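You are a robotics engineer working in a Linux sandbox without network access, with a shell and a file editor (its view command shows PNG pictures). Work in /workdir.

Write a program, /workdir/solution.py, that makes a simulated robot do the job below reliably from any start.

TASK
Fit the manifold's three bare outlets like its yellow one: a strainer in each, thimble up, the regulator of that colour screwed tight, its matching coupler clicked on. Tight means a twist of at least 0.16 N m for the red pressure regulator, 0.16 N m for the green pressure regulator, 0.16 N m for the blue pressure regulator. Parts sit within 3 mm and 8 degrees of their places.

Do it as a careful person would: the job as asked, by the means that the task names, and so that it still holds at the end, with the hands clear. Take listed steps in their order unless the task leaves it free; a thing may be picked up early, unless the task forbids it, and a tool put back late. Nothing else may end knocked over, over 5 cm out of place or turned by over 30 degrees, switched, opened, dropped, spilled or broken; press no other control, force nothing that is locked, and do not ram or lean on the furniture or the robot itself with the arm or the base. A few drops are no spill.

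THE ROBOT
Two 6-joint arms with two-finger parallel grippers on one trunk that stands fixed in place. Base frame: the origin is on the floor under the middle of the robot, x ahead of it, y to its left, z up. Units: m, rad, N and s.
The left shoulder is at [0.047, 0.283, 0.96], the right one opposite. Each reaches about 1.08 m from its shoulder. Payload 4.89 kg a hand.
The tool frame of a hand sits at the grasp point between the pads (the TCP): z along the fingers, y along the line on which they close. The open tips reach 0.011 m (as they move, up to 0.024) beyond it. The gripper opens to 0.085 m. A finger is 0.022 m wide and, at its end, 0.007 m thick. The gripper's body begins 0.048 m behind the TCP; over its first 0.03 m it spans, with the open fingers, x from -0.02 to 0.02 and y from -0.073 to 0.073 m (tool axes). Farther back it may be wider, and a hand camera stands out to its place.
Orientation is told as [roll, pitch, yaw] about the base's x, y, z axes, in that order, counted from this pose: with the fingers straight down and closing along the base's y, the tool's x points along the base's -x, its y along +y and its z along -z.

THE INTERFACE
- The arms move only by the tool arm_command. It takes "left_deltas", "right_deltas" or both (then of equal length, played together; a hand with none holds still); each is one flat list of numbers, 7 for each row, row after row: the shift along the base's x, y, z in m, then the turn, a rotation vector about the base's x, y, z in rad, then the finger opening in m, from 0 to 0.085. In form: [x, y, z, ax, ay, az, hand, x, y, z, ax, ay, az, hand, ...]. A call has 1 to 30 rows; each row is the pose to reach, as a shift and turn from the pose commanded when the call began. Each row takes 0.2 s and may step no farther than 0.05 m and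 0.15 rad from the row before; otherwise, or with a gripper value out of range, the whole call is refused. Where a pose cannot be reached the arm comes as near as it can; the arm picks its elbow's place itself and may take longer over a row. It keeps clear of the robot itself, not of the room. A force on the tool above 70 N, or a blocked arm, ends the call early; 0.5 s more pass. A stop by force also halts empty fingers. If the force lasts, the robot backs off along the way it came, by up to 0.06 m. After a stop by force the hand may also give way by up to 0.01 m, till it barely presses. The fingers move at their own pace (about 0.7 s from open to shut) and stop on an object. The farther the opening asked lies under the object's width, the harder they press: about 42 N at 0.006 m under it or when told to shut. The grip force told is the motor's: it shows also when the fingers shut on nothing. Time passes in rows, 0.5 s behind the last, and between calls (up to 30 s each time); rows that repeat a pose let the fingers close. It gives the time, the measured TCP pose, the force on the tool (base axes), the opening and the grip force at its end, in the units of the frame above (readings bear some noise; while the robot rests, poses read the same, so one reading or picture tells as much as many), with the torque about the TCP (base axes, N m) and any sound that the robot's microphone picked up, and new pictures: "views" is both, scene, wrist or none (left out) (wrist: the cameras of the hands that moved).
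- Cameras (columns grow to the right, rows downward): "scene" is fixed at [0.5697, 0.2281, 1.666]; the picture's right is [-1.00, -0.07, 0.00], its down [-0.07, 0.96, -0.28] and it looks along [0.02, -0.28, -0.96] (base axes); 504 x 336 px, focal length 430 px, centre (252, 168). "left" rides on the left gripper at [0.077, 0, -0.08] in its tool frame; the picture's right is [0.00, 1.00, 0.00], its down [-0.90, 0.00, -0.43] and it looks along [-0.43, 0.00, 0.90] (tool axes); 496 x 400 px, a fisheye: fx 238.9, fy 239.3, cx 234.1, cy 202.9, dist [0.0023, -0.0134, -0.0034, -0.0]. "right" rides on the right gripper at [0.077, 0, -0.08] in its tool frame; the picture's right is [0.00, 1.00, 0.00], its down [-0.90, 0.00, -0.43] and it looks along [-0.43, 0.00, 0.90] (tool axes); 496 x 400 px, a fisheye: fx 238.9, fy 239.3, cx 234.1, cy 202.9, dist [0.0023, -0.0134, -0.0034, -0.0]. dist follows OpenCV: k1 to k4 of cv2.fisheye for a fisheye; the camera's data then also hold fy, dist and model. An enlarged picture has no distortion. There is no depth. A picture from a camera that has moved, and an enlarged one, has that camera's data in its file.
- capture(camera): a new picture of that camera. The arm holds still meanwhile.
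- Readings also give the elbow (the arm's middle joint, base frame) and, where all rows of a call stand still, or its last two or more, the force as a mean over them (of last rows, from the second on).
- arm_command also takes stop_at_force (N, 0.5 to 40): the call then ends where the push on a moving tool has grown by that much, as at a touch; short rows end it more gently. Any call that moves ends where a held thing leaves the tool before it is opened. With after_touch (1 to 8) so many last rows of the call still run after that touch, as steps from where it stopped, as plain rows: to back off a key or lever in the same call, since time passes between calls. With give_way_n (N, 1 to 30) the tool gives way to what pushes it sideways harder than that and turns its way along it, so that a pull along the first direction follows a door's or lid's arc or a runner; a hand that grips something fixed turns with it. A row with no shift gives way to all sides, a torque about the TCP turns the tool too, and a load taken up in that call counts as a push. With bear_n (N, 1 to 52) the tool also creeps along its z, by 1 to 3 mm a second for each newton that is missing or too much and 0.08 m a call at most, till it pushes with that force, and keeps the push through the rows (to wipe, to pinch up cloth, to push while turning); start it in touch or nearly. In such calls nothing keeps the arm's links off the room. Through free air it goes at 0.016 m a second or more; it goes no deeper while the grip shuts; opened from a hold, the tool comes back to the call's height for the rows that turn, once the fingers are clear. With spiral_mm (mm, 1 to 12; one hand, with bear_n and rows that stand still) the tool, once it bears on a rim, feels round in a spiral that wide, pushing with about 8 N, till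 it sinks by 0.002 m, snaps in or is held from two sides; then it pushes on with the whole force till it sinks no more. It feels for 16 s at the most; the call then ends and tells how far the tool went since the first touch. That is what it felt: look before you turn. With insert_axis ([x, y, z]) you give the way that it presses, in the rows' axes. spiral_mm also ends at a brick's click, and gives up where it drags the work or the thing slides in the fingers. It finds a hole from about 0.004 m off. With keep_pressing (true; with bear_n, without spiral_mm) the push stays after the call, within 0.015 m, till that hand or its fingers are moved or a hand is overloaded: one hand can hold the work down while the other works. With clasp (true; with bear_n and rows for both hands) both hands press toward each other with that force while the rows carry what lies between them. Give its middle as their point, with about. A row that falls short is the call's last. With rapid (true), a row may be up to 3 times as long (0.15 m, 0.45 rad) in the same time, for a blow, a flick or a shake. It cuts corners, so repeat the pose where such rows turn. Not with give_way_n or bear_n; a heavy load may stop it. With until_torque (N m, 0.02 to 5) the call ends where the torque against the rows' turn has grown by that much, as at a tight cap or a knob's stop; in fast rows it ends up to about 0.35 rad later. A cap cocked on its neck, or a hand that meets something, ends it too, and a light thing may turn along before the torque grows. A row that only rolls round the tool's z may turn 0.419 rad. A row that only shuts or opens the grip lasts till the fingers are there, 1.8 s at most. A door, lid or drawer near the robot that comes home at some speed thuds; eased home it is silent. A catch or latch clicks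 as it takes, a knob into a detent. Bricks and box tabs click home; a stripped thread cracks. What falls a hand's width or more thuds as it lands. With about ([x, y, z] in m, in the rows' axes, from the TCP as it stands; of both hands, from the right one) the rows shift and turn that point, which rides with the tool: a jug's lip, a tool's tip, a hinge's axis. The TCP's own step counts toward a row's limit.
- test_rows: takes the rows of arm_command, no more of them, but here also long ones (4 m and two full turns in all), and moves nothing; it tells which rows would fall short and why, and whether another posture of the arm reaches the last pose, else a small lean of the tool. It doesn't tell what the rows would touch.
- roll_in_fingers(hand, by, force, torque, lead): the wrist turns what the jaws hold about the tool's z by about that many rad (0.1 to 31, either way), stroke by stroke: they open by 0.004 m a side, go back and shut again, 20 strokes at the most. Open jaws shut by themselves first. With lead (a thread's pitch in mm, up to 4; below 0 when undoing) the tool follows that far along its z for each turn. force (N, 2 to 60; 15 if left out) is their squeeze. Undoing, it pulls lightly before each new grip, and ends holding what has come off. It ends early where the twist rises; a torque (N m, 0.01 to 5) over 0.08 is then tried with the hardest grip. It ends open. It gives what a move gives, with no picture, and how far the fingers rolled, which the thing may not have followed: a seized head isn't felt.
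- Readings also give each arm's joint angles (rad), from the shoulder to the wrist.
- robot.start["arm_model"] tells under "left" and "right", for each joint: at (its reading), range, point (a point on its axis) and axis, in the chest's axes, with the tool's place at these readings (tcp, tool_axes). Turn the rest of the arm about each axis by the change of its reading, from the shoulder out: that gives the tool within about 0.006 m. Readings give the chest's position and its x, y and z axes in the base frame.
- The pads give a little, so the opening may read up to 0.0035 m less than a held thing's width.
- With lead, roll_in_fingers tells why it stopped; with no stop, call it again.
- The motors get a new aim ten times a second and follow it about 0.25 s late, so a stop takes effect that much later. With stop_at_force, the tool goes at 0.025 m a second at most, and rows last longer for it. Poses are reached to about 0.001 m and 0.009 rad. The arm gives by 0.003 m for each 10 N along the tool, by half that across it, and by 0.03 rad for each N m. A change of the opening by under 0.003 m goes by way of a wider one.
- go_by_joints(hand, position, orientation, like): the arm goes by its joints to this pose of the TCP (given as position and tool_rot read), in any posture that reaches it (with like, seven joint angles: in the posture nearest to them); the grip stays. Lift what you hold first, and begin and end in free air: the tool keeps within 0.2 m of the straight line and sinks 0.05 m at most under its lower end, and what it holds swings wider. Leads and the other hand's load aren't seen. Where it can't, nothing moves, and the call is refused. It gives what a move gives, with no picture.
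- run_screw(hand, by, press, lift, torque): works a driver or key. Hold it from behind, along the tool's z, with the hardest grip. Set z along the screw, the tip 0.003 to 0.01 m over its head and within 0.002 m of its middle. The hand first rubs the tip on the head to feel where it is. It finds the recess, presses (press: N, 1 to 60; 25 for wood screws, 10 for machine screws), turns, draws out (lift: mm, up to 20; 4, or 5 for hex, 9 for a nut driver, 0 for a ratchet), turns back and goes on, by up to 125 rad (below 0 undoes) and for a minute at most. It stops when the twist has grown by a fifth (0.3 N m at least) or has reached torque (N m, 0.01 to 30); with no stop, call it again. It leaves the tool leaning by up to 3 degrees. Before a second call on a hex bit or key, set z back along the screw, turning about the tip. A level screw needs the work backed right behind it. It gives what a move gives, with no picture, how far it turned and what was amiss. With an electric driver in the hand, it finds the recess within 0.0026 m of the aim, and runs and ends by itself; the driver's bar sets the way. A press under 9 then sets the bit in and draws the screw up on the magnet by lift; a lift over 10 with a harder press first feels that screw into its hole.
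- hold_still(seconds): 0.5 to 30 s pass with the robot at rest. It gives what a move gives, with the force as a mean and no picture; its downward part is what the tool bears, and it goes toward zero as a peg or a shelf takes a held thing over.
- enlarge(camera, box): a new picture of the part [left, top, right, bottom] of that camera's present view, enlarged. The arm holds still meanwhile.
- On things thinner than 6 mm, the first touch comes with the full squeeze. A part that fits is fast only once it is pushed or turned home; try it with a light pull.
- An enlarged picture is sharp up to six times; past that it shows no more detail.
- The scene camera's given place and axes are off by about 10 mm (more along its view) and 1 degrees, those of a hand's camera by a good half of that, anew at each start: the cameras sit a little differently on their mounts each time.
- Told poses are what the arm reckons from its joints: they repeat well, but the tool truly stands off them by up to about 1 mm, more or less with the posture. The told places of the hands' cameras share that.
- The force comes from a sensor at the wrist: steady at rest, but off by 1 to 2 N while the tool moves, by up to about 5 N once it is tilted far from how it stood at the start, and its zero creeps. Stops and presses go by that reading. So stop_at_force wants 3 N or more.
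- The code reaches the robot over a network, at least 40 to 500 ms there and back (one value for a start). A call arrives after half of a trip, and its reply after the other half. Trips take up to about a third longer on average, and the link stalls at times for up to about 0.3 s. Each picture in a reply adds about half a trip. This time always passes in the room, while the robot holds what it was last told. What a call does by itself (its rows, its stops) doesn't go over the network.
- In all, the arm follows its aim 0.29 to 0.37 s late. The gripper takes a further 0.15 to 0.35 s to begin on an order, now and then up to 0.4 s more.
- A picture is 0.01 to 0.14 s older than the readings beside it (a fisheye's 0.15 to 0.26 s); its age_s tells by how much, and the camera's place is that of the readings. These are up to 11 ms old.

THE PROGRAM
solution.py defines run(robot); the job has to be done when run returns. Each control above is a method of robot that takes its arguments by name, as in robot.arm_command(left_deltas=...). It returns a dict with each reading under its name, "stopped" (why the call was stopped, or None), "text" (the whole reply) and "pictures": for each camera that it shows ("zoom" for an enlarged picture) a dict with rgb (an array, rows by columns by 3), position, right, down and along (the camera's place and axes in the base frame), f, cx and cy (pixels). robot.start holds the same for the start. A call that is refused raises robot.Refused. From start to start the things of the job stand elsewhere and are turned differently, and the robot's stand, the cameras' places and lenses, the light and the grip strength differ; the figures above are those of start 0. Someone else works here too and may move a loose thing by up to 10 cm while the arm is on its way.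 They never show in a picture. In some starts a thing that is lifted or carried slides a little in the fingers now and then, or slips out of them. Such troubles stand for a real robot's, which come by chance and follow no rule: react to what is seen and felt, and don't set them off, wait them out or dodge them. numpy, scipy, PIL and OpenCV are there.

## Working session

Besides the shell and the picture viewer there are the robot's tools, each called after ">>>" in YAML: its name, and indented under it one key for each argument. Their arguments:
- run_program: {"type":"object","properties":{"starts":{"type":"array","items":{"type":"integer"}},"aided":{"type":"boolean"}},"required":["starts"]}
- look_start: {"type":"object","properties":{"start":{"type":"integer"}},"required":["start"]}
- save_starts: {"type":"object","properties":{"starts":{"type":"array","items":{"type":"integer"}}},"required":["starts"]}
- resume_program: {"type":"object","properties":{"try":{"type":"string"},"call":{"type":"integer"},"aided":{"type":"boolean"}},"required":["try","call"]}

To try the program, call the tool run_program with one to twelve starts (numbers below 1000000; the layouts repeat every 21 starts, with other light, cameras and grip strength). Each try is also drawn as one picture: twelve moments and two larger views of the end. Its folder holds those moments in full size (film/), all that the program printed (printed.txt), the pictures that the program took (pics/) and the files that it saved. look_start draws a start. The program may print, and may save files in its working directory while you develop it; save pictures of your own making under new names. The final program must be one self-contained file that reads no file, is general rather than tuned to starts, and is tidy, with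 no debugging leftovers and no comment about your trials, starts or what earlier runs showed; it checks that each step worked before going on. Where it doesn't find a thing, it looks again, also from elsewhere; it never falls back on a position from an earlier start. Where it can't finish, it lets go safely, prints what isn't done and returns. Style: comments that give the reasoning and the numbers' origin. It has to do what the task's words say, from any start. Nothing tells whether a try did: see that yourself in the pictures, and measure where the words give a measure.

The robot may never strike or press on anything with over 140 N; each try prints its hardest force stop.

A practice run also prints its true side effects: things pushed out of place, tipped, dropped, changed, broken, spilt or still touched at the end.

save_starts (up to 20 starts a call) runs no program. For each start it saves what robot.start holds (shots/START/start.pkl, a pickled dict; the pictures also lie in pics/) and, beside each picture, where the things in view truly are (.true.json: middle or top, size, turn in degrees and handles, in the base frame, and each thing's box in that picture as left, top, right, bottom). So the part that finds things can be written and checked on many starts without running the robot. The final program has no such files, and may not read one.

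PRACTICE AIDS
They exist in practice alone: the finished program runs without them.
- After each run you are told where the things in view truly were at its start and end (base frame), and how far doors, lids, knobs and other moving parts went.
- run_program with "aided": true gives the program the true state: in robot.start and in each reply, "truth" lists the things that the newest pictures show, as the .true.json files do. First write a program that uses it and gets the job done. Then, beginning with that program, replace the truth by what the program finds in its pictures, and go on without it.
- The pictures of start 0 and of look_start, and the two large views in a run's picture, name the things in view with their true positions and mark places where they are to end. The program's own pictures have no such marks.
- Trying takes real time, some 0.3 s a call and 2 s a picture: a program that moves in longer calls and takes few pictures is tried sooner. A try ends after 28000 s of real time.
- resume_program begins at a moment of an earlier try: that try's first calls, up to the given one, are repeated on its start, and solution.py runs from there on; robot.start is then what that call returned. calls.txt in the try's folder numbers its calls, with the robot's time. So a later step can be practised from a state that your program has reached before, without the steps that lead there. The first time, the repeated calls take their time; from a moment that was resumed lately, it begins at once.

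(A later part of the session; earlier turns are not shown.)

```bash
cd /workdir; cat dev/p1_see.py
```

```text
"""Fit the manifold's three bare outlets like its yellow one.

The program finds the manifold, calibrates each hand camera on its outlets and
then sets the three strainers, screws down the three regulators and clicks on
the three couplers.  Every part is a body of revolution, so one matcher finds
it on the bench, in the fingers and in its seat.  Units: m, rad, N; the tables
of sizes are in mm.
"""
import itertools
from dataclasses import dataclass, replace
from functools import lru_cache

import cv2
import numpy as np
from scipy.optimize import least_squares
from scipy.spatial.transform import Rotation

MM = 0.001
UP = np.array([0.0, 0.0, 1.0])
CIRCLE = np.array([[np.cos(a), np.sin(a), 0.0] for a in np.arange(32) * np.pi / 16])
COLOURS = ("red", "green", "blue")


# ------------------------------------------------------------------- shapes

class Shape:
    """A body of revolution, given by the corners (radius, height, marks) of its section.

    Marks: "e", the corner shows as an edge; "w", the wall up to the next corner
    shows as an outline; "c", that wall has the part's colour.
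    """

    def __init__(self, name, corners):
        self.name = name
        self.section = np.array([corner[:2] for corner in corners]) * MM
        self.marks = [corner[2] for corner in corners]
        self.radius, self.height = self.section.max(axis=0)
        self.walls = [i for i in range(len(corners) - 1)
                      if corners[i + 1][1] > corners[i][1]]
        painted = [self.section[i:i + 2, 1] for i in self.walls if "c" in self.marks[i]]
        self.paint_height = (np.min(painted) + np.max(painted)) / 2

    def contains(self, radius, height):
        inside = np.zeros(radius.shape, bool)
        for (r0, h0), (r1, h1) in zip(self.section, self.section[1:]):
            if h0 != h1:
                crossing = r0 + (height - h0) * (r1 - r0) / (h1 - h0)
                inside ^= ((h0 > height) != (h1 > height)) & (radius < crossing)
        return inside

    def contour(self, eye):
        """Points and tangents of the edges that an eye sees, all in the shape's frame."""
        def ring(radius, height, angles):
            return np.stack(np.broadcast_arrays(
                radius * np.cos(angles), radius * np.sin(angles), height), axis=-1)

        points, tangents = [], []
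        for i, (radius, height) in enumerate(self.section):
            if "e" in self.marks[i]:
                angles = np.arange(0, 2 * np.pi, 1.2 * MM / radius)
                points.append(ring(radius, height, angles))
                tangents.append(ring(1.0, 0.0, angles + np.pi / 2))
            if "w" in self.marks[i]:
                widening, rise = self.section[i + 1] - self.section[i]
                cosine = (radius + widening / rise * (eye[2] - height)) / np.hypot(*eye[:2])
                steps = np.arange(0.6 * MM, rise, 1.2 * MM) / rise
                for side in (-1, 1) if abs(cosine) < 1 else ():
                    angle = np.arctan2(eye[1], eye[0]) + side * np.arccos(cosine)
                    points.append(ring(radius + widening * steps, height + rise * steps, angle))
                    tangents.append(np.tile(ring(widening / rise, 1.0, angle), (len(steps), 1)))
        points, tangents = np.vstack(points), np.vstack(tangents)
        sight = unit(eye - points)[:, None] * np.geomspace(0.4 * MM, 80 * MM, 30)[:, None]
        sight += points[:, None]
        hidden = self.contains(np.hypot(sight[..., 0], sight[..., 1]) + 0.02 * MM, sight[..., 2])
        seen = ~hidden.any(axis=1)
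        return points[seen], tangents[seen]


# The sections were measured by triangulation in enlarged pictures, to about 0.1 mm.
STRAINER = Shape("strainer", [
    (0, 0, ""), (9.5, 0, "ewc"), (9.5, 6, "e"), (6.8, 6, "c"), (6.8, 7, "ew"), (6.8, 19, "w"),
    (4.6, 22, "e"), (0, 22, "")])
REGULATOR = Shape("regulator", [
    (0, 0, ""), (17.5, 0, "ew"), (17.5, 12.3, "e"), (16, 12.3, "ewc"), (16, 38, "ewc"),
    (11, 42.7, "e"), (10.5, 42.7, ""), (10.5, 45.2, ""), (7.95, 45.2, "w"), (7.95, 57, "e"),
    (7.95, 59, "ew"), (7.95, 61, ""), (6, 64.5, ""), (0, 64.5, "")])
COUPLER = Shape("coupler", [
    (0, 0, ""), (14, 0, "ewc"), (14, 20, "ec"), (13, 21, ""), (12, 21, "ew"), (12, 28.6, "ew"),
    (5.7, 33.6, "w"), (5.7, 43, "w"), (4.8, 48.7, "e"), (3.5, 48.7, "e"), (0, 48.7, "")])
# An outlet's height counts from its rim: coloured collar, threaded spigot, counterbore.
OUTLET = Shape("outlet", [
    (0, -21.2, ""), (18, -21.2, "ewc"), (18, -12.3, "e"), (13, -12.3, "ew"), (13, 0, "e"),
    (10, 0, "e"), (10, -5.2, ""), (5.85, -5.2, "e"), (0, -5.2, "")])


@dataclass(frozen=True)
class WayIn:
    """The heights of a part's foot over the outlet's rim on the way to its place, found by touch."""
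    entry: float        # where it first comes down over something
    inside: float       # a foot lower than this has found the way in
    rest: float         # where its own weight leaves it
    home: float


WAYS = {STRAINER: WayIn(*np.array([0, -2.5, -5.1, -5.1]) * MM),
        REGULATOR: WayIn(*np.array([17, -2.5, -5.2, -10.2]) * MM),
        COUPLER: WayIn(*np.array([54.3, 50, 43.3, 34.5]) * MM)}
# A part that has fallen over rests on two of its rims, so its axis slopes by one of these angles.
LYING_SLOPES = {STRAINER: [-0.205], REGULATOR: [-0.058], COUPLER: [0.0, -0.23]}
THREAD_TURN = 6 * np.pi     # from where a regulator rests to its seat
OUTLET_SPACING = 72 * MM
RIM_OVER_BENCH = 67 * MM
USUAL_BENCH = 0.72      # a workbench's height: it only aims the first look, then it is measured


@dataclass(eq=False)
class Body:
    """A shape somewhere: foot is the middle of its base, axis points to its top."""
    shape: Shape
    colour: str
    foot: np.ndarray
    axis: np.ndarray
    score: float = 0.0

    def at(self, height):
        return self.foot + height * self.axis

    def frame(self):
        # Any direction that no resting part points along will do to fix the turn about the axis.
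        across = unit(np.cross(self.axis, [0.6, 0.48, 0.64]))
        return np.column_stack([across, np.cross(self.axis, across), self.axis])

    def upright(self):
        return self.axis[2] > 0.9

    def rights_itself(self):
        """Whether it would rock on to its foot if let go; its weight acts at about 0.4 of its height."""
        return np.arccos(min(self.axis[2], 1)) < 0.8 * np.arctan(self.shape.radius / (0.4 * self.shape.height))

    def kind(self):
        return self.shape, self.colour

    def rings(self):
        """Points round the body, one ring for each corner of its section."""
        radii, heights = self.shape.section.T[:, :, None, None]
        return self.foot + radii * (CIRCLE @ self.frame().T) + heights * self.axis

    def slices(self):
        """The body as convex pieces, each given by its corner points."""
        rings = self.rings()
        return [rings[i:i + 2].reshape(-1, 3) for i in self.shape.walls]

    def columns(self):
        """Upright columns (x, y, radius, top) that hold the body between them."""
        radii, heights = self.shape.section.T
        centres = self.foot + heights[:, None] * self.axis
        return np.column_stack([centres[:, :2], radii, centres[:, 2] + radii * np.hypot(*self.axis[:2])])


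def unit(vectors):
    return vectors / np.linalg.norm(vectors, axis=-1, keepdims=True)


def level(heading):
    return np.array([np.cos(heading), np.sin(heading), 0.0])


def turn(vector):
    return Rotation.from_rotvec(vector).as_matrix()


def wrapped(angle):
    return (angle + np.pi) % (2 * np.pi) - np.pi


def apart(a, b):
    """The distance of two points as seen from above."""
    return float(np.hypot(a[0] - b[0], a[1] - b[1]))


def resting(shape, colour, bench, middle, heading=0.0, slope=np.pi / 2):
    """A body on the bench, its coloured middle over a point and its axis at a slope above level."""
    axis = np.cos(slope) * level(heading) + np.sin(slope) * UP
    foot = np.array([middle[0], middle[1], 0.0]) - shape.paint_height * axis
    foot[2] = bench + np.max(shape.section @ [np.cos(slope), -np.sin(slope)])
    return Body(shape, colour, foot, axis)


# ----------------------------------------------------------------- pictures

WOOD = np.array([1.16, 1.0, 0.84])      # the bench's red, green and blue in neutral light
ROOM = np.array([1.09, 1.0, 0.90])      # the same for bench and floor together


def gains_for(pixels, wanted):
    """Channel gains that take a camera's colour cast out, from pixels of a known colour."""
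    pixels = pixels.reshape(-1, 3).astype(float)
    pixels = pixels[(pixels.min(axis=1) > 45) & (pixels.max(axis=1) < 235)]
    if len(pixels) < 100:
        return np.ones(3)
    return wanted / np.median(pixels / pixels[:, 1:2], axis=0)


class Camera:
    """The camera of a picture; mount is its offset and turn from the place that is told."""

    def __init__(self, picture, mount=np.zeros(6)):
        self.picture = picture
        self.focal = np.array([picture["f"], picture.get("fy", picture["f"])])
        self.centre = np.array([picture["cx"], picture["cy"]])
        self.fisheye = picture.get("model") == "fisheye"
        self.size = np.array(picture["rgb"].shape[1::-1])
        self.place(mount)

    def place(self, mount):
        told = np.column_stack([self.picture[key] for key in ("right", "down", "along")])
        self.eye = self.picture["position"] + told @ mount[:3]
        self.axes = told @ turn(mount[3:])

    def bend(self, angle):
        return angle * np.polyval([*self.picture["dist"][::-1], 1.0], angle ** 2)

    def project(self, points):
        local = (points - self.eye) @ self.axes
        if self.fisheye:
            off = np.maximum(np.hypot(local[..., 0], local[..., 1]), 1e-9)
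            stretch = self.bend(np.minimum(np.arctan2(off, local[..., 2]), 1.6)) / off
        else:
            stretch = 1 / np.maximum(local[..., 2], 1e-3)
        return self.centre + self.focal * local[..., :2] * stretch[..., None]

    def point_at(self, pixel, height):
        """Where a pixel's ray meets a level plane; None if it runs too flat to tell."""
        plane = (np.asarray(pixel) - self.centre) / self.focal
        if self.fisheye:
            angles = np.linspace(0, 1.5, 150)
            bent = max(np.hypot(*plane), 1e-9)
            plane = plane / bent * np.tan(np.interp(bent, self.bend(angles), angles))
        ray = unit(self.axes @ [*plane, 1.0])
        return self.eye + ray * (height - self.eye[2]) / ray[2] if ray[2] < -0.3 else None

    def scale(self, point):
        """Pixels to the metre at a point."""
        side = unit(np.cross(point - self.eye, self.axes[:, 1]))
        return np.linalg.norm(self.project(point + side * MM) - self.project(point)) / MM

    def draw(self, canvas, points, value, corner=0):
        """Fills the outline of a convex solid on a canvas that begins at a corner pixel."""
        pixels = np.clip(self.project(points), -2e4, 2e4) - corner - 0.5
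        hull = cv2.convexHull(np.round(pixels * 8).astype(np.int32))
        cv2.fillConvexPoly(canvas, hull, value, shift=3)


class View(Camera):
    """A picture with its colours set right, its paints from 0 to 1 and a mask of what is in view."""

    def __init__(self, picture, mount=np.zeros(6), gains=None):
        super().__init__(picture, mount)
        gains = gains_for(picture["rgb"], ROOM) if gains is None else gains
        self.rgb = cv2.GaussianBlur((picture["rgb"] * gains).astype(np.float32), (0, 0), 0.8)
        self.clear = np.zeros(self.rgb.shape[:2], np.float32)
        self.clear[2:-2, 2:-2] = 1
        r, g, b = cv2.split(self.rgb + 6)       # the 6 keeps the grain of black from counting

        def excess(high, low, start, full):
            return np.clip(((high - low) / (high + low) - start) / (full - start), 0, 1)

        # Each ramp starts past what wood and grey reach and ends at the paint in shadow.
        self.paint = {"red": excess(r, g, 0.13, 0.24),
                      "green": excess(g, np.maximum(r, b), 0.015, 0.09),
                      "blue": excess(b, r, 0.07, 0.19),
                      "yellow": excess(g, b, 0.19, 0.32) * (1 - excess(r, g, 0.16, 0.24)) * (r > g)}

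    def cover(self, solids, margin=1):
        """Masks convex solids, and a margin of pixels round them, as hiding the view."""
        canvas = np.zeros(self.clear.shape, np.uint8)
        for points in solids:
            self.draw(canvas, points, 1)
        self.clear[widen(canvas, margin) > 0] = 0

    def share_seen(self, body):
        """How much of a body's length is in clear view."""
        heights = np.linspace(0, body.shape.height, 12)[None, :, None]
        return sample(self.clear, self.project(body.at(heights))).mean()

    def silhouette(self, body, corner, side):
        """A window of the picture with 1 where the body shows and 2 where its colour does."""
        canvas = np.zeros((side, side), np.uint8)
        eye_height = (self.eye - body.foot) @ body.axis
        farness = [abs(body.shape.section[i:i + 2, 1].mean() - eye_height) for i in body.shape.walls]
        slices = body.slices()
        for n in np.argsort(farness)[::-1]:
            self.draw(canvas, slices[n], 1 + ("c" in body.shape.marks[body.shape.walls[n]]), corner)
        return canvas


def sample(image, pixels):
    """An image's values at a two-dimensional array of pixels; 0 outside of it."""
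    pixels = (pixels - 0.5).astype(np.float32)
    return cv2.remap(image, pixels[..., 0], pixels[..., 1], cv2.INTER_LINEAR)


def widen(mask, pixels):
    side = 2 * int(round(pixels)) + 1
    return cv2.dilate(mask.astype(np.uint8), cv2.getStructuringElement(cv2.MORPH_ELLIPSE, (side, side)))


def match_colour(view, body, span):
    """Slides a body level by up to `span` to where its colour fits best; scores 0 to 1."""
    middle = body.at(body.shape.paint_height)
    pixel, scale = view.project(middle), view.scale(middle)
    if (np.abs(pixel - view.size / 2) > view.size / 2).any():
        return replace(body, score=0.0)
    half, slack = int(scale * (body.shape.radius + 18 * MM)), int(scale * span) + 1
    corner = np.round(pixel).astype(int) - half
    drawn = view.silhouette(body, corner, 2 * half)
    wanted = (drawn == 2).astype(np.float32)
    # The colour must be missing on the body's other faces and on a band round the painted one.
    judged = np.maximum(widen(wanted, 3 * MM * scale), drawn > 0).astype(np.float32)
    shift = np.float32([[1, 0, slack - corner[0]], [0, 1, slack - corner[1]]])

    def overlap(image, template):
        window = cv2.warpAffine(image, shift, (2 * (half + slack),) * 2, flags=cv2.INTER_NEAREST)
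        return np.maximum(cv2.matchTemplate(window, template, cv2.TM_CCORR), 0)

    paint, area = view.paint[body.colour] * view.clear, wanted.sum() + 1
    shown = np.maximum(overlap(view.clear, wanted), 0.6 * area)
    likeness = overlap(paint, wanted) / np.sqrt(shown * (overlap(paint ** 2, judged) + 0.03 * area))
    _, score, _, best = cv2.minMaxLoc(likeness)
    moved = view.point_at(pixel + best - slack, middle[2])
    if moved is None:
        return replace(body, score=0.0)
    return replace(body, foot=body.foot + moved - middle, score=score)


class Trace:
    """The picture's edges that lie within `span` of a body's contour."""

    def __init__(self, view, body, span):
        frame = body.frame()
        points, tangents = body.shape.contour((view.eye - body.foot) @ frame)
        placed = body.foot + points @ frame.T
        pixels = view.project(placed)
        along = view.project(placed + 0.1 * MM * tangents @ frame.T) - pixels + 1e-9
        keep = sample(view.clear, pixels[None])[0] > 0.9
        self.view, self.scale = view, view.scale(body.at(body.shape.paint_height))
        self.tried = max(int(keep.sum()), len(keep) // 2)
        keep[0] |= not keep.any()
        points, pixels, normals = points[keep], pixels[keep], unit(along[keep, ::-1] * [-1, 1])

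        reach = np.ceil(max(2.0, span * self.scale))
        steps = np.arange(-reach - 1, reach + 1.1, 0.5)
        colours = sample(view.rgb, pixels[:, None] + normals[:, None] * steps[:, None])
        slope = np.linalg.norm(colours[:, 2:] - colours[:, :-2], axis=2)
        before, here, after = slope[:, :-2], slope[:, 1:-1], slope[:, 2:]
        steps = steps[2:-2]
        # An edge has to stand out from the grain, which is about 2 grey levels a pixel.
        peaks = (here >= before) & (here > after) & (here > 3.0)
        best = np.argmax(peaks * here * np.exp(-0.5 * (steps / reach) ** 2), axis=1)
        rows = np.arange(len(best))
        bulge = np.minimum(before - 2 * here + after, -1e-6)
        offsets = steps[best] + 0.25 * ((before - after) / bulge)[rows, best]
        found = peaks[rows, best]
        self.points, self.normals = points[found], normals[found]
        self.edges = (pixels + normals * offsets[:, None])[found]

    def misses(self, body):
        """How far the body's contour lies from the edges, in mm."""
        pixels = self.view.project(body.foot + self.points @ body.frame().T)
        return ((pixels - self.edges) * self.normals).sum(axis=1) / self.scale / MM

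    def support(self, body):
        """The share of the contour that has an edge right on it."""
        near = max(0.3, 0.8 / self.scale / MM)
        return np.count_nonzero(np.abs(self.misses(body)) < near) / self.tried


def match_edges(view, build, spreads):
    """Fits build(x), a body with x = 0 as first guess, to the edges; spreads is x's prior doubt."""
    x, spreads = np.zeros(len(spreads)), np.asarray(spreads)
    for span in (1.6, 1.0, 0.6):
        trace = Trace(view, build(x), span * MM)
        x = least_squares(lambda x: np.r_[trace.misses(build(x)), 0.3 * x / spreads], x,
                          loss="cauchy", f_scale=span / 4, x_scale=spreads, max_nfev=8).x
    return replace(build(x), score=trace.support(build(x)))


def match_pose(view, body, rise=0.01 * MM, lean=1e-4):
    """Edge fit of a body whose place is in doubt, and its height and lean by as much as given."""
    middle = body.at(body.shape.paint_height)

    def build(x):
        axis = turn(body.frame()[:, :2] @ x[3:]) @ body.axis
        return replace(body, foot=middle + x[:3] - body.shape.paint_height * axis, axis=axis)

    return match_edges(view, build, [5 * MM, 5 * MM, rise, lean, lean])


def match(view, body, span, **doubts):
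    """Finds a body by its colour, then by its edges; the score is the product of both fits."""
    guess = match_colour(view, body, span)
    if guess.score < 0.3:
        return replace(body, score=0.0)
    found = match_pose(view, guess, **doubts)
    return replace(found, score=found.score * guess.score)


def find_manifold(view, bench):
    """The best row of a yellow stack and three coloured collars: its score and its outlets."""
    step, corner = 4 * MM, np.array([0.1, -1.0])
    grid = corner + step * np.mgrid[:275, :500].transpose(1, 2, 0)

    def from_above(image, height, blur):
        pixels = view.project(np.dstack([grid, np.full(grid.shape[:2], bench + height)]))
        return cv2.GaussianBlur(sample(image, pixels), (0, 0), blur / step)

    collar = RIM_OVER_BENCH + OUTLET.paint_height
    # A collar fills a quarter or more of the spot round its axis; more than that adds nothing.
    collars = {colour: np.minimum(from_above(view.paint[colour], collar, 11 * MM) * 4, 1)
               for colour in COLOURS}
    stack = np.prod([from_above(view.paint["yellow"], collar + rise, 9 * MM)
                     for rise in (0, 0.03, 0.06)], axis=0) ** (1 / 3)
    red, _, blue = cv2.split(view.rgb + 6)
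    grey = np.clip(1.5 - np.abs(np.log(red / blue)) / 0.18, 0, 1)
    pipe = from_above(grey, collar / 2, 6 * MM)

    cells = np.argwhere(stack > 0.15)[:, None]
    if not 0 < len(cells) < 20000:
        return 0.0, []
    headings = np.radians(np.arange(0, 360, 1.5))
    way = np.column_stack([np.cos(headings), np.sin(headings)]) * OUTLET_SPACING / step

    def along(image, places):
        return sample(image, (cells + places * way)[..., ::-1] + 0.5)

    common = np.sqrt(along(stack, 0)) * (0.2 + sum(along(pipe, n) for n in (0.5, 1.5, 2.5)) / 3)
    best = (0.0, [])
    for order in itertools.permutations(COLOURS):
        score = common * np.prod([along(collars[colour], n + 1) for n, colour in enumerate(order)], axis=0)
        cell, heading = np.unravel_index(score.argmax(), score.shape)
        if score.max() > best[0]:
            places = corner + step * (cells[cell] + np.arange(4)[:, None] * way[heading])
            outlets = [Body(OUTLET, colour, np.array([*place, bench + RIM_OVER_BENCH]), UP)
                       for colour, place in zip(("yellow", *order), places)]
            best = (float(score.max()), outlets)
    return best
```

```bash
cd /workdir; cat dev/p2_hand.py; cat dev/off.py; cat dev/mont.py
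```

```text
# -------------------------------------------------------------------- hands

DOWN = np.diag([-1.0, 1.0, -1.0])       # the tool's axes with the fingers straight down
TIPS = 24 * MM                          # how far the tips lie beyond the TCP, up to 40 mm open
HALF_PAD = 11 * MM
ROW_SHIFT, ROW_TURN = 0.04, 0.135       # a little under what a row may step
STIFFNESS = 1.8 / MM                    # N/m that a command past a hard contact presses with

# The arm's sizes, as robot.start["arm_model"] gives them.
PAN_AXIS = np.array([0.06, 0.42, 0.96])
WRIST_ASIDE, WRIST_LINK, TOOL_LENGTH, JOINT_RADIUS = 0.134, 0.100, 0.242, 0.06
WORK_STRETCH, FULL_STRETCH = 0.80, 0.812    # of 0.817: the elbow stays bent by 0.4 or 0.2 rad
MOST_ROLL = 2.65                        # the last joint ends at 3.05 rad


class Trouble(Exception):
    """A step went wrong; whoever catches this looks again and tries anew."""


@dataclass(eq=False)
class Pose:
    """A pose of the TCP with the closing line level; tilt leans the wrist to the camera's side."""
    position: np.ndarray
    yaw: float
    tilt: float = 0.0

    def axes(self):
        ahead, cos, sin = level(self.yaw), np.cos(self.tilt), np.sin(self.tilt)
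        return np.array([-cos * ahead - sin * UP, [-ahead[1], ahead[0], 0.0], sin * ahead - cos * UP]).T

    def place(self, points):
        """Points of the tool frame, in the base frame."""
        return self.position + points @ self.axes().T

    def shifted(self, shift):
        return replace(self, position=self.position + shift)

    def at_height(self, height):
        return self.shifted((height - self.position[2]) * UP)

    def path_to(self, goal, stride=ROW_SHIFT):
        shift, spin, lean = goal.position - self.position, goal.yaw - self.yaw, goal.tilt - self.tilt
        count = int(max(np.linalg.norm(shift) / stride, np.hypot(spin, lean) / ROW_TURN)) + 1
        return [Pose(self.position + share * shift, self.yaw + share * spin, self.tilt + share * lean)
                for share in np.arange(1, count + 1) / count]


@dataclass(frozen=True)
class Grip:
    """How the pads hold an upright part."""
    width: float        # of the wall between them
    height: float       # of their lowest corner over the part's foot
    cost: float = 0.0   # how much less it is liked than the plain grip
    tilt: float = 0.0
    aside: float = 0.0  # from the part's axis, to the camera's side

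    def opening(self):
        return self.width + 10 * MM

    def yaws(self, part, facing):
        # Beside the pipe there may be room only for a hand that is square to it.
        return facing + np.arange(-32, 33) * np.pi / 24

    def tips(self, part):
        # A tilt dips one corner of the pads, so they stay higher.
        return part.at(self.height + HALF_PAD * abs(np.sin(self.tilt)))

    def pose(self, part, yaw):
        pose = Pose(self.tips(part) - self.aside * level(yaw), yaw, self.tilt)
        return pose.shifted(-TIPS * pose.axes()[:, 2])


@dataclass(frozen=True)
class LyingGrip(Grip):
    """How the pads hold a lying part; height tells where along it their middle is."""
    turned: float = 0.0     # from the yaw that has the camera on the side of the part's top

    def yaws(self, part, facing):
        return np.arctan2(-part.axis[1], -part.axis[0]) + self.turned + 2 * np.pi * np.arange(-1, 2)

    def tips(self, part):
        # The tips go 4 mm past the axis, as far as that leaves 1 mm to the bench.
        lowest = part.rings()[..., 2].min() + MM + HALF_PAD * abs(np.sin(self.tilt))
        return np.maximum(part.at(self.height) - 4 * MM * UP, [-np.inf, -np.inf, lowest])


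# A part is held by its body or, where that is hemmed in, 30 mm higher by its neck.
UPRIGHT_GRIPS = {STRAINER: [Grip(13.6 * MM, 8 * MM)],
                 REGULATOR: [Grip(32 * MM, 18 * MM), Grip(15.9 * MM, 48 * MM, cost=2.0)],
                 COUPLER: [Grip(28 * MM, 5 * MM), Grip(11.4 * MM, 35 * MM, cost=2.0)]}
# Taken at these slants, a lying part is near enough upright when the wrist leans over the other way.
LYING_GRIPS = {STRAINER: LyingGrip(13.6 * MM, 20.5 * MM, tilt=0.1),
               REGULATOR: LyingGrip(32 * MM, 26 * MM, tilt=0.35),
               COUPLER: LyingGrip(28 * MM, 14 * MM, tilt=0.45)}
REACHING_TILTS = (0.0, 0.1, 0.2, 0.3, 0.4)      # each step adds 20 mm to the arm's reach
TILT_RANGE = (-1.1, 0.6)    # beyond these the gripper's plug or the camera would touch the bench


def grips_for(part):
    """All grips for a part, the best first; each keeps 4 mm or more of its wall between the pads."""
    stances = [(tilt, 0.0) for tilt in (*REACHING_TILTS, -0.1, -0.2, -0.3)]
    stances += itertools.product((0.0, 0.1, 0.2, -0.1, -0.2), (6 * MM, -6 * MM))
    if part.upright():
        plain, grips = UPRIGHT_GRIPS[part.shape], []
    else:
        # Where there is no room for the slant, the part is first moved as it lies, if need be by its ends.
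        slanted, length = LYING_GRIPS[part.shape], part.shape.height
        plain = [replace(slanted, cost=4.0, turned=turned) for turned in (0.0, np.pi)]
        plain += [LyingGrip(length, length / 2, cost=6.0, turned=turned) for turned in (np.pi / 2, -np.pi / 2)]
        grips = [slanted]
    grips += [replace(grip, tilt=tilt, aside=aside, cost=grip.cost + 5 * abs(tilt) + 1.5 * (aside != 0))
              for grip in plain for tilt, aside in stances]
    return sorted(grips, key=lambda grip: grip.cost)


def hand_blocks(opening):
    """The hand as blocks (x, y, z from and to) in the tool frame, measured in pictures of it."""
    y = opening / 2 / MM
    finger = [(-11, 11, y, y + 7, -14, 24),         # pad
              (-7, 7, y + 7, y + 13, -23, 18),      # its backing
              (-14, 14, y, y + 31, -40, -17),       # knuckle
              (-14, 14, 0, y + 38, -56, -40),       # links
              (-14, 14, 0, 69, -95, -56)]
    other = [(x0, x1, -y1, -y0, z0, z1) for x0, x1, y0, y1, z0, z1 in finger]
    body = [(-20, 20, -42, 42, -105, -49),          # palm
            (-38, 38, -38, 38, -170, -105),         # motor
            (-55, -30, -16, 16, -125, -85),         # plug
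            (30, 65, -15, 15, -125, -95),           # the camera's bracket
            (65, 100, -15, 15, -115, -80),          # camera
            (-60, 60, -60, 60, -300, -170)]         # wrist
    return np.reshape(finger + other, (-1, 3, 2)) * MM, np.reshape(body, (-1, 3, 2)) * MM


@lru_cache
def hand_points(opening):
    """Points all over the hand, closer together than the thinnest obstacle is wide."""
    points = []
    for block in np.vstack(hand_blocks(opening)):
        lines = [np.linspace(low, high, 2 + int((high - low) / (8 * MM))) for low, high in block]
        grid = np.array(list(itertools.product(*lines)))
        points.append(grid[np.isclose(grid[:, :, None], block).any(axis=(1, 2))])
    return np.vstack(points)


class Hand:
    """One arm with its gripper and camera."""

    def __init__(self, robot, side):
        self.robot, self.side, self.reply = robot, side, robot.start
        self.sign = 1 if side == "left" else -1
        self.base = PAN_AXIS * [1, self.sign, 1]
        self.opening = min(self.read("width"), 0.085)
        self.mount, self.gains = np.zeros(6), None
        self.bias = np.zeros(3)     # what this arm reads beyond the arm that was calibrated first
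        self.held = None            # the part in the fingers, in the tool frame
        self.grip = None
        self.snapped = False        # whether a snap was heard since the part was gripped
        self.lens = robot.start["pictures"][side]
        self.lens_at = self.position(), self.axes()

    def read(self, name):
        return np.array(self.reply[f"{self.side}_{name}"])

    def position(self):
        return self.read("position") - self.bias

    def axes(self):
        return Rotation.from_euler("xyz", self.read("tool_rot")).as_matrix() @ DOWN

    def force(self):
        return self.read("mean force" if f"{self.side}_mean force" in self.reply else "force")

    def pose(self):
        position, axes = self.position(), self.axes()
        # The yaw counts on from the arm's own heading, as the last joint does.
        heading = self.heading(position)
        yaw = heading + wrapped(np.arctan2(-axes[0, 1], axes[1, 1]) - heading)
        return Pose(position, yaw, np.arctan2(level(yaw) @ axes[:, 2], -axes[2, 2]))

    def heading(self, wrist):
        """The way that the arm points when its wrist is over a place."""
        x, y, _ = wrist - self.base
        return np.arctan2(y, x) + self.sign * np.arcsin(min(WRIST_ASIDE / np.hypot(x, y), 1))

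    def wrist_joints(self, pose):
        """Where the wrist's three joints are in a pose, from the hand to the forearm."""
        along = pose.axes()[:, 2]
        last = pose.position - TOOL_LENGTH * along
        aside = level(self.heading(last) + np.pi / 2)
        middle = last - WRIST_LINK * unit(np.cross(along, aside))
        return np.array([last, middle, middle + self.sign * WRIST_ASIDE * aside])

    def reaches(self, pose, stretch=WORK_STRETCH):
        last, _, first = self.wrist_joints(pose)
        heading = self.heading(last)
        # Leaning far along the arm would fold the wrist against the forearm or down to the bench.
        return (np.linalg.norm(first - self.base) < stretch and abs(pose.yaw - heading) < MOST_ROLL
                and abs(pose.axes()[:, 2] @ level(heading)) < 0.6)

    def outline(self, pose, opening):
        """Points all over the hand in a pose, on what it holds, and under the wrist's joints."""
        load = [] if self.held is None else self.held.rings()
        undersides = self.wrist_joints(pose)[:, None] + JOINT_RADIUS * (CIRCLE - UP)
        return np.vstack([pose.place(np.vstack([hand_points(opening), *load])), *undersides])

    def vantage(self, point, height, yaw, tilt=0.0):
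        """A pose at a height that points the fingers at a point, or the nearest one in reach."""
        pose = Pose(point - (height - point[2]) * np.tan(tilt) * level(yaw), yaw, tilt).at_height(height)
        for _ in range(100):
            if self.reaches(pose):
                return pose
            pose = pose.shifted(0.01 * unit((self.base - pose.position) * [1, 1, 0]))
        raise Trouble("no pose in reach to look from")

    # Motion

    def send(self, rows, **options):
        """One call with rows of shift and turn; tells why it ended early, if it did."""
        deltas = [float(value) for row in rows for value in (*row, self.opening)]
        try:
            self.reply = self.robot.arm_command(**{f"{self.side}_deltas": deltas}, **options)
        except self.robot.Refused as refusal:
            raise Trouble(f"a move was refused: {refusal}") from refusal
        self.snapped |= "heard: snap" in self.reply["text"]
        if self.held is not None and self.read("width") < self.grip.width / 2:
            self.held = None
            raise Trouble("the part slipped out of the fingers")
        return self.reply["stopped"]

    def row_to(self, pose, origin=None):
        """The shift and turn to a pose, from another one or else from where the hand is."""
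        position, axes = (origin.position, origin.axes()) if origin else (self.position(), self.axes())
        return np.r_[pose.position - position, Rotation.from_matrix(pose.axes() @ axes.T).as_rotvec()]

    def follow(self, path, origin=None, **options):
        """Plays a path; counted from a given origin, its rows leave a push that is on as it is."""
        # Still rows at the end let the lagging arm come to rest before it is read or looks.
        path, stopped = path + path[-1:] * 2, None
        while path and not stopped:
            # A call turns by less than half a turn, so that its rotation vectors are unambiguous.
            poses = list(itertools.takewhile(lambda pose: abs(pose.yaw - path[0].yaw) < 2.55, path[:30]))
            stopped = self.send([self.row_to(pose, origin) for pose in poses], **options)
            path, origin = path[len(poses):], poses[-1]
        return stopped

    def go(self, *goals):
        """Moves through free air, stopping at each goal so as not to cut its corner."""
        for targets in (goals, goals[-1:]):
            path = [self.pose()]
            for goal in targets:
                path += path[-1:] + path[-1].path_to(goal)
            stopped = self.follow(path[2:])
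            miss = np.linalg.norm(self.position() - goals[-1].position)
            if miss < 3 * MM and not stopped:
                return
            if stopped or miss > 20 * MM:
                break
        raise Trouble(f"the {self.side} hand did not get there ({stopped or 'out of reach'})")

    def feel(self, goal, force):
        """Moves slowly and ends at a touch, whose push the robot then takes away; tells if there was one."""
        return bool(self.follow(self.pose().path_to(goal, 5 * MM), stop_at_force=force))

    def reach_down(self, goal):
        """Lowers the open fingers round a part."""
        if self.feel(goal, 6) and self.position()[2] > goal.position[2] + 2 * MM:
            raise Trouble("the fingers met something on the way down")

    def nudge(self, shift):
        """Shifts the commanded pose; in contact that changes the push instead of the place."""
        self.send([[*shift, 0, 0, 0]] * 3)

    def settle(self, goal):
        """Reaches a pose to 0.4 mm: the joints stick, so each try takes a run-up."""
        run_up = np.array([3 * MM, 3 * MM, 4 * MM, 0.015, 0.015, 0.015])
        for _ in range(4):
            row = self.row_to(goal)
            if np.hypot(*row[:2]) < 0.4 * MM and np.linalg.norm(row[3:]) < 0.01:
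                break
            self.send([row + run_up] * 2 + [row] * 3)

    def set_fingers(self, opening):
        self.opening = opening
        self.nudge(np.zeros(3))

    # The part in the fingers

    def hold(self, part):
        """Notes how a part sits in the tool; the flat pads centre it and square it up."""
        axes, half = self.axes(), part.shape.height / 2
        axis = part.axis @ axes
        axis = unit(axis * ([1, 0, 1] if abs(axis[1]) < 0.7 else [0, 1, 0]))
        middle = (part.at(half) - self.position()) @ axes * [1, 0, 1]
        self.held = replace(part, foot=middle - half * axis, axis=axis)

    def load(self):
        """The held part, in the base frame."""
        axes = self.axes()
        return replace(self.held, foot=self.position() + axes @ self.held.foot, axis=axes @ self.held.axis)

    def upright_tilt(self):
        """The tilt that brings the held part as near upright as it can get."""
        return np.clip(np.arctan2(-self.held.axis[0], -self.held.axis[2]), *TILT_RANGE)

    def pose_for(self, point, yaw, tilt):
        """The pose that sets the held part down with its foot over a point."""
        pose = Pose(point, yaw, tilt)
        lowest = pose.place(self.held.rings())[..., 2].min()
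        return pose.shifted(point - [*pose.place(self.held.foot)[:2], lowest])

    def let_go(self):
        self.held = None
        self.set_fingers(self.grip.opening())

    # Pictures

    def view(self, picture):
        view = View(dict(picture, position=picture["position"] - self.bias), self.mount, self.gains)
        pose, (fingers, _) = self.pose(), hand_blocks(self.read("width"))
        view.cover(pose.place(np.array(list(itertools.product(*block)))) for block in fingers)
        return view

    def picture(self):
        return self.view(self.robot.capture(camera=self.side)["pictures"][self.side])

    def zoom(self, point, radius):
        """An enlarged picture of what lies within a radius of a point."""
        position, axes = self.lens_at
        carry = self.axes() @ axes.T
        lens = {key: carry @ self.lens[key] for key in ("right", "down", "along")}
        lens["position"] = self.position() + carry @ (self.lens["position"] - position)
        camera = Camera({**self.lens, **lens}, self.mount)
        pixel, half = camera.project(point), radius * camera.scale(point)
        box = np.clip([pixel - half, pixel + half], 0, camera.size)
        if (box[1] - box[0]).min() < half / 2:
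            raise Trouble("the place to look at is out of view")
        reply = self.robot.enlarge(camera=self.side, box=box.ravel().tolist())
        return self.view(reply["pictures"]["zoom"])
"""offline planner checks"""
import pickle, numpy as np, cv2
import core
from core import *
np.set_printoptions(suppress=True,linewidth=200,precision=3)
SH={s.name:s for s in (STRAINER,REGULATOR,COUPLER)}
class FakeRobot:
    start=pickle.load(open('/workdir/shots/0/start.pkl','rb'))
def job_from_state(run):
    st=pickle.load(open(f'/workdir/runs/{run}/state.pkl','rb'))
    j=Job(FakeRobot); j.calibrated=list(j.hands)
    j.bench=b=Bench([Body(OUTLET,c,st['middle']+(n-1.5)*OUTLET_SPACING*st['along'],UP) for n,c in enumerate(("yellow",)+COLOURS)])
    b.seen_dark,b.seen_through=st['dark'],st['through']
    b.loose=[Body(SH[s],c,f,a) for c,s,f,a in st['loose']]
    return j
def draw(j,name,pose=None,opening=None):
    b=j.bench; im=np.full((900,1400,3),255,np.uint8); S=1600
    def px(p): 
        d=np.array([p[0],p[1],0])-b.middle*[1,1,0]
        return (int(700+S*d@np.cross(b.behind,UP)),int(500-S*d@b.behind))
    cols=b.columns()
    for x,y,r,t in cols[np.argsort(cols[:,3])]:
        v=int(230-(t-b.height)*1400); cv2.circle(im,px((x,y)),int(r*S),(v,v,v),-1)
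    if pose is not None:
        for p in pose.place(hand_points(opening)):
            if p[2]<b.height+0.17: cv2.circle(im,px(p),1,(0,0,255),-1)
    cv2.imwrite(name,im)
LAY=pickle.load(open('/workdir/dev/lay.pkl','rb'))
def job_from_layout(l):
    L=LAY[l]; j=Job(FakeRobot)
    j.bench=b=Bench([Body(OUTLET,c,f.copy(),UP) for c,f in zip(("yellow",)+COLOURS,L['outlets'])])
    j.calibrated=[h for h in j.hands if apart(h.base,b.middle)<1.05]
    b.seen_dark[:]=(np.abs((b.cells-b.middle)@b.along)<0.2)&((b.cells-b.middle)@b.behind>0.11)
    return j
import sys,cv2,numpy as np
def mont(ims,cols,size=496,out='/workdir/pics/m.png',labels=None):
    T=[]
    for k,i in enumerate(ims):
        if isinstance(i,str):
            lab=i.split('/')[-1]; i=cv2.imread(i)
        else: lab=labels[k] if labels else ''
        s=size/max(i.shape[:2]); i=cv2.resize(i,None,fx=s,fy=s,interpolation=cv2.INTER_AREA if s<1 else cv2.INTER_CUBIC)
        t=np.zeros((size,size,3),np.uint8); t[:i.shape[0],:i.shape[1]]=i[:size,:size]
        cv2.putText(t,lab,(3,14),0,0.45,(0,255,255),1); T.append(t)
    while len(T)%cols: T.append(np.zeros_like(T[0]))
    cv2.imwrite(out,np.vstack([np.hstack(T[i:i+cols]) for i in range(0,len(T),cols)]))
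if __name__=='__main__':
    mont(sys.argv[3:],int(sys.argv[1]),int(sys.argv[2]))
```

```bash
cd /workdir; cat dev/debug.py; ls runs/027_start41 | grep -E "^v(117|121|123|163|165|175|209)_"; ls runs/027_start41/pics | grep -E "^(121|122|123|165|175|209)"
```

```text
# ======================================================= practice-only logging
import pickle, time as _time
np.set_printoptions(suppress=True, precision=4, linewidth=200)
_N = {"pic": 0, "robot": None, "t": 0.0, "calls": 0}
_SHEET = []
LIMIT = 1700


import builtins
_LOG = []


def _out(*a, **k):
    if not _LOG: _LOG.append(open("log.txt", "w"))
    builtins.print(*a, **k, file=_LOG[0], flush=True)


def print(*a):
    builtins.print("[%d]" % _N["t"], *a); log("PRINT", *a)


def log(*a):
    _out("[%6.1f #%d]" % (_N["t"], _N["calls"]), *a)


def _fmt(b):
    return "%s %s %s ax%s s%.2f" % (b.colour, b.shape.name, np.round(b.foot * 1000, 1), np.round(b.axis, 2) if b.axis[2] < 0.9999 else "", b.score)


def _plan(x):
    return x.hand and "%s cost %.1f h%.0f tilt %.2f aside %.0f yaws %.2f %.2f" % (x.hand.side, x.cost, x.grip.height * 1000, x.grip.tilt, x.grip.aside * 1000, x.pick_yaw, x.place_yaw)


class _Spy:
    def __init__(s, robot):
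        s.r = robot; s.start = robot.start; s.Refused = robot.Refused; s.truth = None

    def __getattr__(s, name):
        def call(**kw):
            if _N["t"] > LIMIT: raise SystemExit("debug time limit")
            o = getattr(s.r, name)(**kw)
            _N["calls"] += 1; _N["t"] = o.get("time_s", _N["t"])
            for p in o.get("pictures", {}).values():
                p["n"] = _N["calls"]
            if o.get("truth"): s.truth = o["truth"]
            if name == "arm_command" and not kw.get("stop_at_force") and not kw.get("until_torque"): _N["T"] = o[("left" if "left_deltas" in kw else "right") + "_wrist_torque"][2]
            extra = [l for l in o["text"].split("\n") if l.startswith("heard")]
            opts = {k: v for k, v in kw.items() if not k.endswith("deltas")}
            if name == "arm_command" and opts.keys() == {"rapid"} and len(kw.get("left_deltas", kw.get("right_deltas"))) == 21:
                _out("%.2f" % _N["T"], end=" ")
            elif name == "arm_command" and (o["stopped"] or extra or opts.keys() - {"rapid", "until_torque"} or _N.get("verbose")):
                h = "left" if "left_deltas" in kw else "right"
                log("   ", opts, "->", o["stopped"], extra, o[h + "_position"], "F", o.get(h + "_mean force", o[h + "_force"]), "T", o[h + "_wrist_torque"], "w", o[h + "_width"],
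                    [l for l in o["text"].split("\n") if not l.startswith(("left", "right", "chest", "time_s", "heard", "stopped"))])
            return o
        return call


def _tile(view, bodies, text, size=248):
    im = np.clip(view.rgb, 0, 255).astype(np.uint8)[:, :, ::-1].copy()
    im[view.clear == 0] = im[view.clear == 0] * 0.6 + np.array([60, 0, 60])
    for b in bodies:
        f = b.frame(); pts, _ = b.shape.contour((view.eye - b.foot) @ f)
        for u in view.project(b.foot + pts @ f.T):
            if abs(u).max() < 3000: cv2.circle(im, tuple(int(x) for x in u), 1, (0, 255, 255), -1)
    cv2.imwrite("v%04d_%d.jpg" % (view.picture.get("n", 0), _N["pic"]), cv2.putText(im, text, (3, 40), 0, 0.7, (255, 255, 255), 2)); _N["pic"] += 1


_match, _match_colour = match, match_colour
_LAST = {}


def match_colour(view, body, span):
    r = _match_colour(view, body, span); _LAST["c"] = r.score
    return r


def match(view, body, span, **doubts):
    r = _match(view, body, span, **doubts)
    _LAST.setdefault("all", []).append((view, r, _LAST["c"], body))
    return r


def _wrap(cls, name, after=None, before=None):
    f = getattr(cls, name)

    def g(self, *a, **k):
        if before: before(self, *a, **k)
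        try:
            r = f(self, *a, **k)
        except Trouble as e:
            log("TROUBLE in", name, e); raise
        if after: after(self, r, *a, **k)
        return r
    setattr(cls, name, g)


def _flush(tag):
    views = {}
    for v, r, c, b in _LAST.pop("all", []): views.setdefault(v, []).append((r, c, b))
    for v, L in views.items():
        if tag == "cal": L = L[-3:]
        else: L = sorted(L, key=lambda x: -x[0].score)[:3]
        log("  ", tag, "pic", v.picture.get("n"), " | ".join("%s c%.2f d%s" % (_fmt(r), c, np.round((r.foot - b.foot) * 1000, 1)) if tag != "cal" else "%s c%.2f s%.2f d%s" % (r.colour, c, r.score, np.round((r.foot - b.foot) * 1000, 1)) for r, c, b in L))
        best = max(L, key=lambda x: x[0].score)
        _tile(v, [x[0] for x in L] if tag == "cal" else [best[0]], "%s %.2f c%.2f" % (tag, best[0].score, best[1]))


def _after_look(self, r, hand):
    log("look", hand.side, "; ".join("%s%s(%.0f,%.0f)" % (p.colour[0], p.shape.name[0], *p.foot[:2] * 1000) for p in self.bench.loose))


_find = find_manifold
def find_manifold(view, bench):
    r = _find(view, bench); log("manifold %.2f" % r[0], [(o.colour, o.foot) for o in r[1]][::3]); return r


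_zoom = Hand.zoom
def _zoom2(self, point, radius):
    v = _zoom(self, point, radius)
    if radius > 0.08: _LAST["wide"] = v
    return v
Hand.zoom = _zoom2


def _look_done(self, r, hand, *a):
    _after_look(self, r, hand); _tile(_LAST["wide"], [], "wide")


_wrap(Job, "calibrate", lambda s, r, h: (_flush("cal"), log("calibrated", h.side, "mount", np.round(h.mount * 1000, 1), "bias", np.round(h.bias * 1000, 1), "middle", s.bench.middle, "gains", h.gains)))
_wrap(Job, "examine", lambda s, r, h, w, c, p: _flush("exam"))
_wrap(Job, "close_look", lambda s, r, *a, **k: _flush("close"))
_wrap(Job, "look", _look_done)
for _name in ("pick", "insert", "screw", "review", "relay", "click", "put_down", "recover", "check_load", "clear_outlet", "search"):
    if hasattr(Job, _name):
        _wrap(Job, _name, lambda s, r, *a, _name=_name, **k: _flush(_name), lambda s, *a, _name=_name, **k: log("==", _name, [_fmt(x) if isinstance(x, Body) else getattr(x, "side", None) or (_plan(x) if isinstance(x, Plan) else getattr(x, "name", x)) for x in a]))

_wrap(Job, "pick", lambda s, r, p, x: log("   held", x.hand.held.foot * 1000, x.hand.held.axis, "w", x.hand.read("width"), x.hand.read("finger_force")))
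_wrap(Job, "check_load", lambda s, r, h, *a: log("   held", h.held.foot * 1000, h.held.axis, "w", h.read("width")))
_wrap(Hand, "let_go", None, lambda s: log("   let go at", _fmt(s.load()), "F", s.force()))
_wrap(Hand, "settle", lambda s, r, g: log("   settled", s.row_to(g) * 1000))
_wrap(Job, "fit", None, lambda s, p, c, x: log("=== FIT", _fmt(p), "->", c, _plan(x)))
_wrap(Job, "free_spot", lambda s, r, h, t: log("   free spot tilt %.2f" % t, r))
_wrap(Job, "plan_strokes", lambda s, r, c: log("   strokes", r[0].side, r[1].tilt, round(r[2], 2), round(r[3], 2)))
import sys as _sys
def _trace(frame, event, arg):
    if frame.f_code.co_name == "tighten":
        def local(frame, event, arg):
            if event == "return" and arg is not None: log("TWIST %.2f" % arg)
            return local
        return local
_screw = Job.screw
def _screw2(self, colour):
    _sys.settrace(_trace)
    try: return _screw(self, colour)
    finally: _sys.settrace(None)
Job.screw = _screw2
_go = Hand.go
def _go2(self, *goals):
    start = self.pose()
    try: return _go(self, *goals)
    except Trouble:
        log("GO FAILED from", start, "goals", goals, "now", self.pose(), self.reply["text"]); raise
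Hand.go = _go2
_run, _init = run, Job.__init__
def _job_init(self, robot):
    _init(self, robot); _N["job"] = self
Job.__init__ = _job_init


def run(robot):
    t = _time.time()
    try:
        _run(_Spy(robot))
    except Exception:
        import traceback; tb = traceback.format_exc(); log(tb); print("CRASH", tb[-400:])
    finally:
        _flush("end")
        b = _N["job"].bench
        if b is not None:
            pickle.dump(dict(columns=b.columns(), dark=b.seen_dark, through=b.seen_through, middle=b.middle, along=b.along,
                             loose=[(p.colour, p.shape.name, p.foot, p.axis) for p in b.loose],
                             hands={h.side: (h.mount, h.bias, h.gains) for h in _N["job"].hands}), open("state.pkl", "wb"))
        print("end, real seconds", round(_time.time() - t), "cpu", round(_time.process_time()))
123_left.json
123_left.png
165_zoom.json
165_zoom.png
175_left.json
175_left.png
209_zoom.json
209_zoom.png
```

```bash
cd /workdir/runs/027_start41; ls | grep -E "^v0(117|121|123|163|165|175|209)_"; python3 ../../dev/mont.py 3 496 v0117_*.jpg v0121_*.jpg v0123_*.jpg v0163_*.jpg v0165_*.jpg v0209_*.jpg; grep -n "" calls.txt | sed -n 118,126p | cut -c1-200
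```

```text
v0117_52.jpg
v0121_55.jpg
v0123_57.jpg
v0163_76.jpg
v0165_78.jpg
v0175_85.jpg
v0209_101.jpg
118:118 145.7 s enlarge
119:119 145.9 s enlarge
120:120 147.2 s enlarge
121:121 148.7 s enlarge
122:122 153.3 s arm_command
123:123 153.4 s enlarge
124:124 155.2 s arm_command
125:125 159.9 s arm_command
126:126 163.4 s arm_command
```

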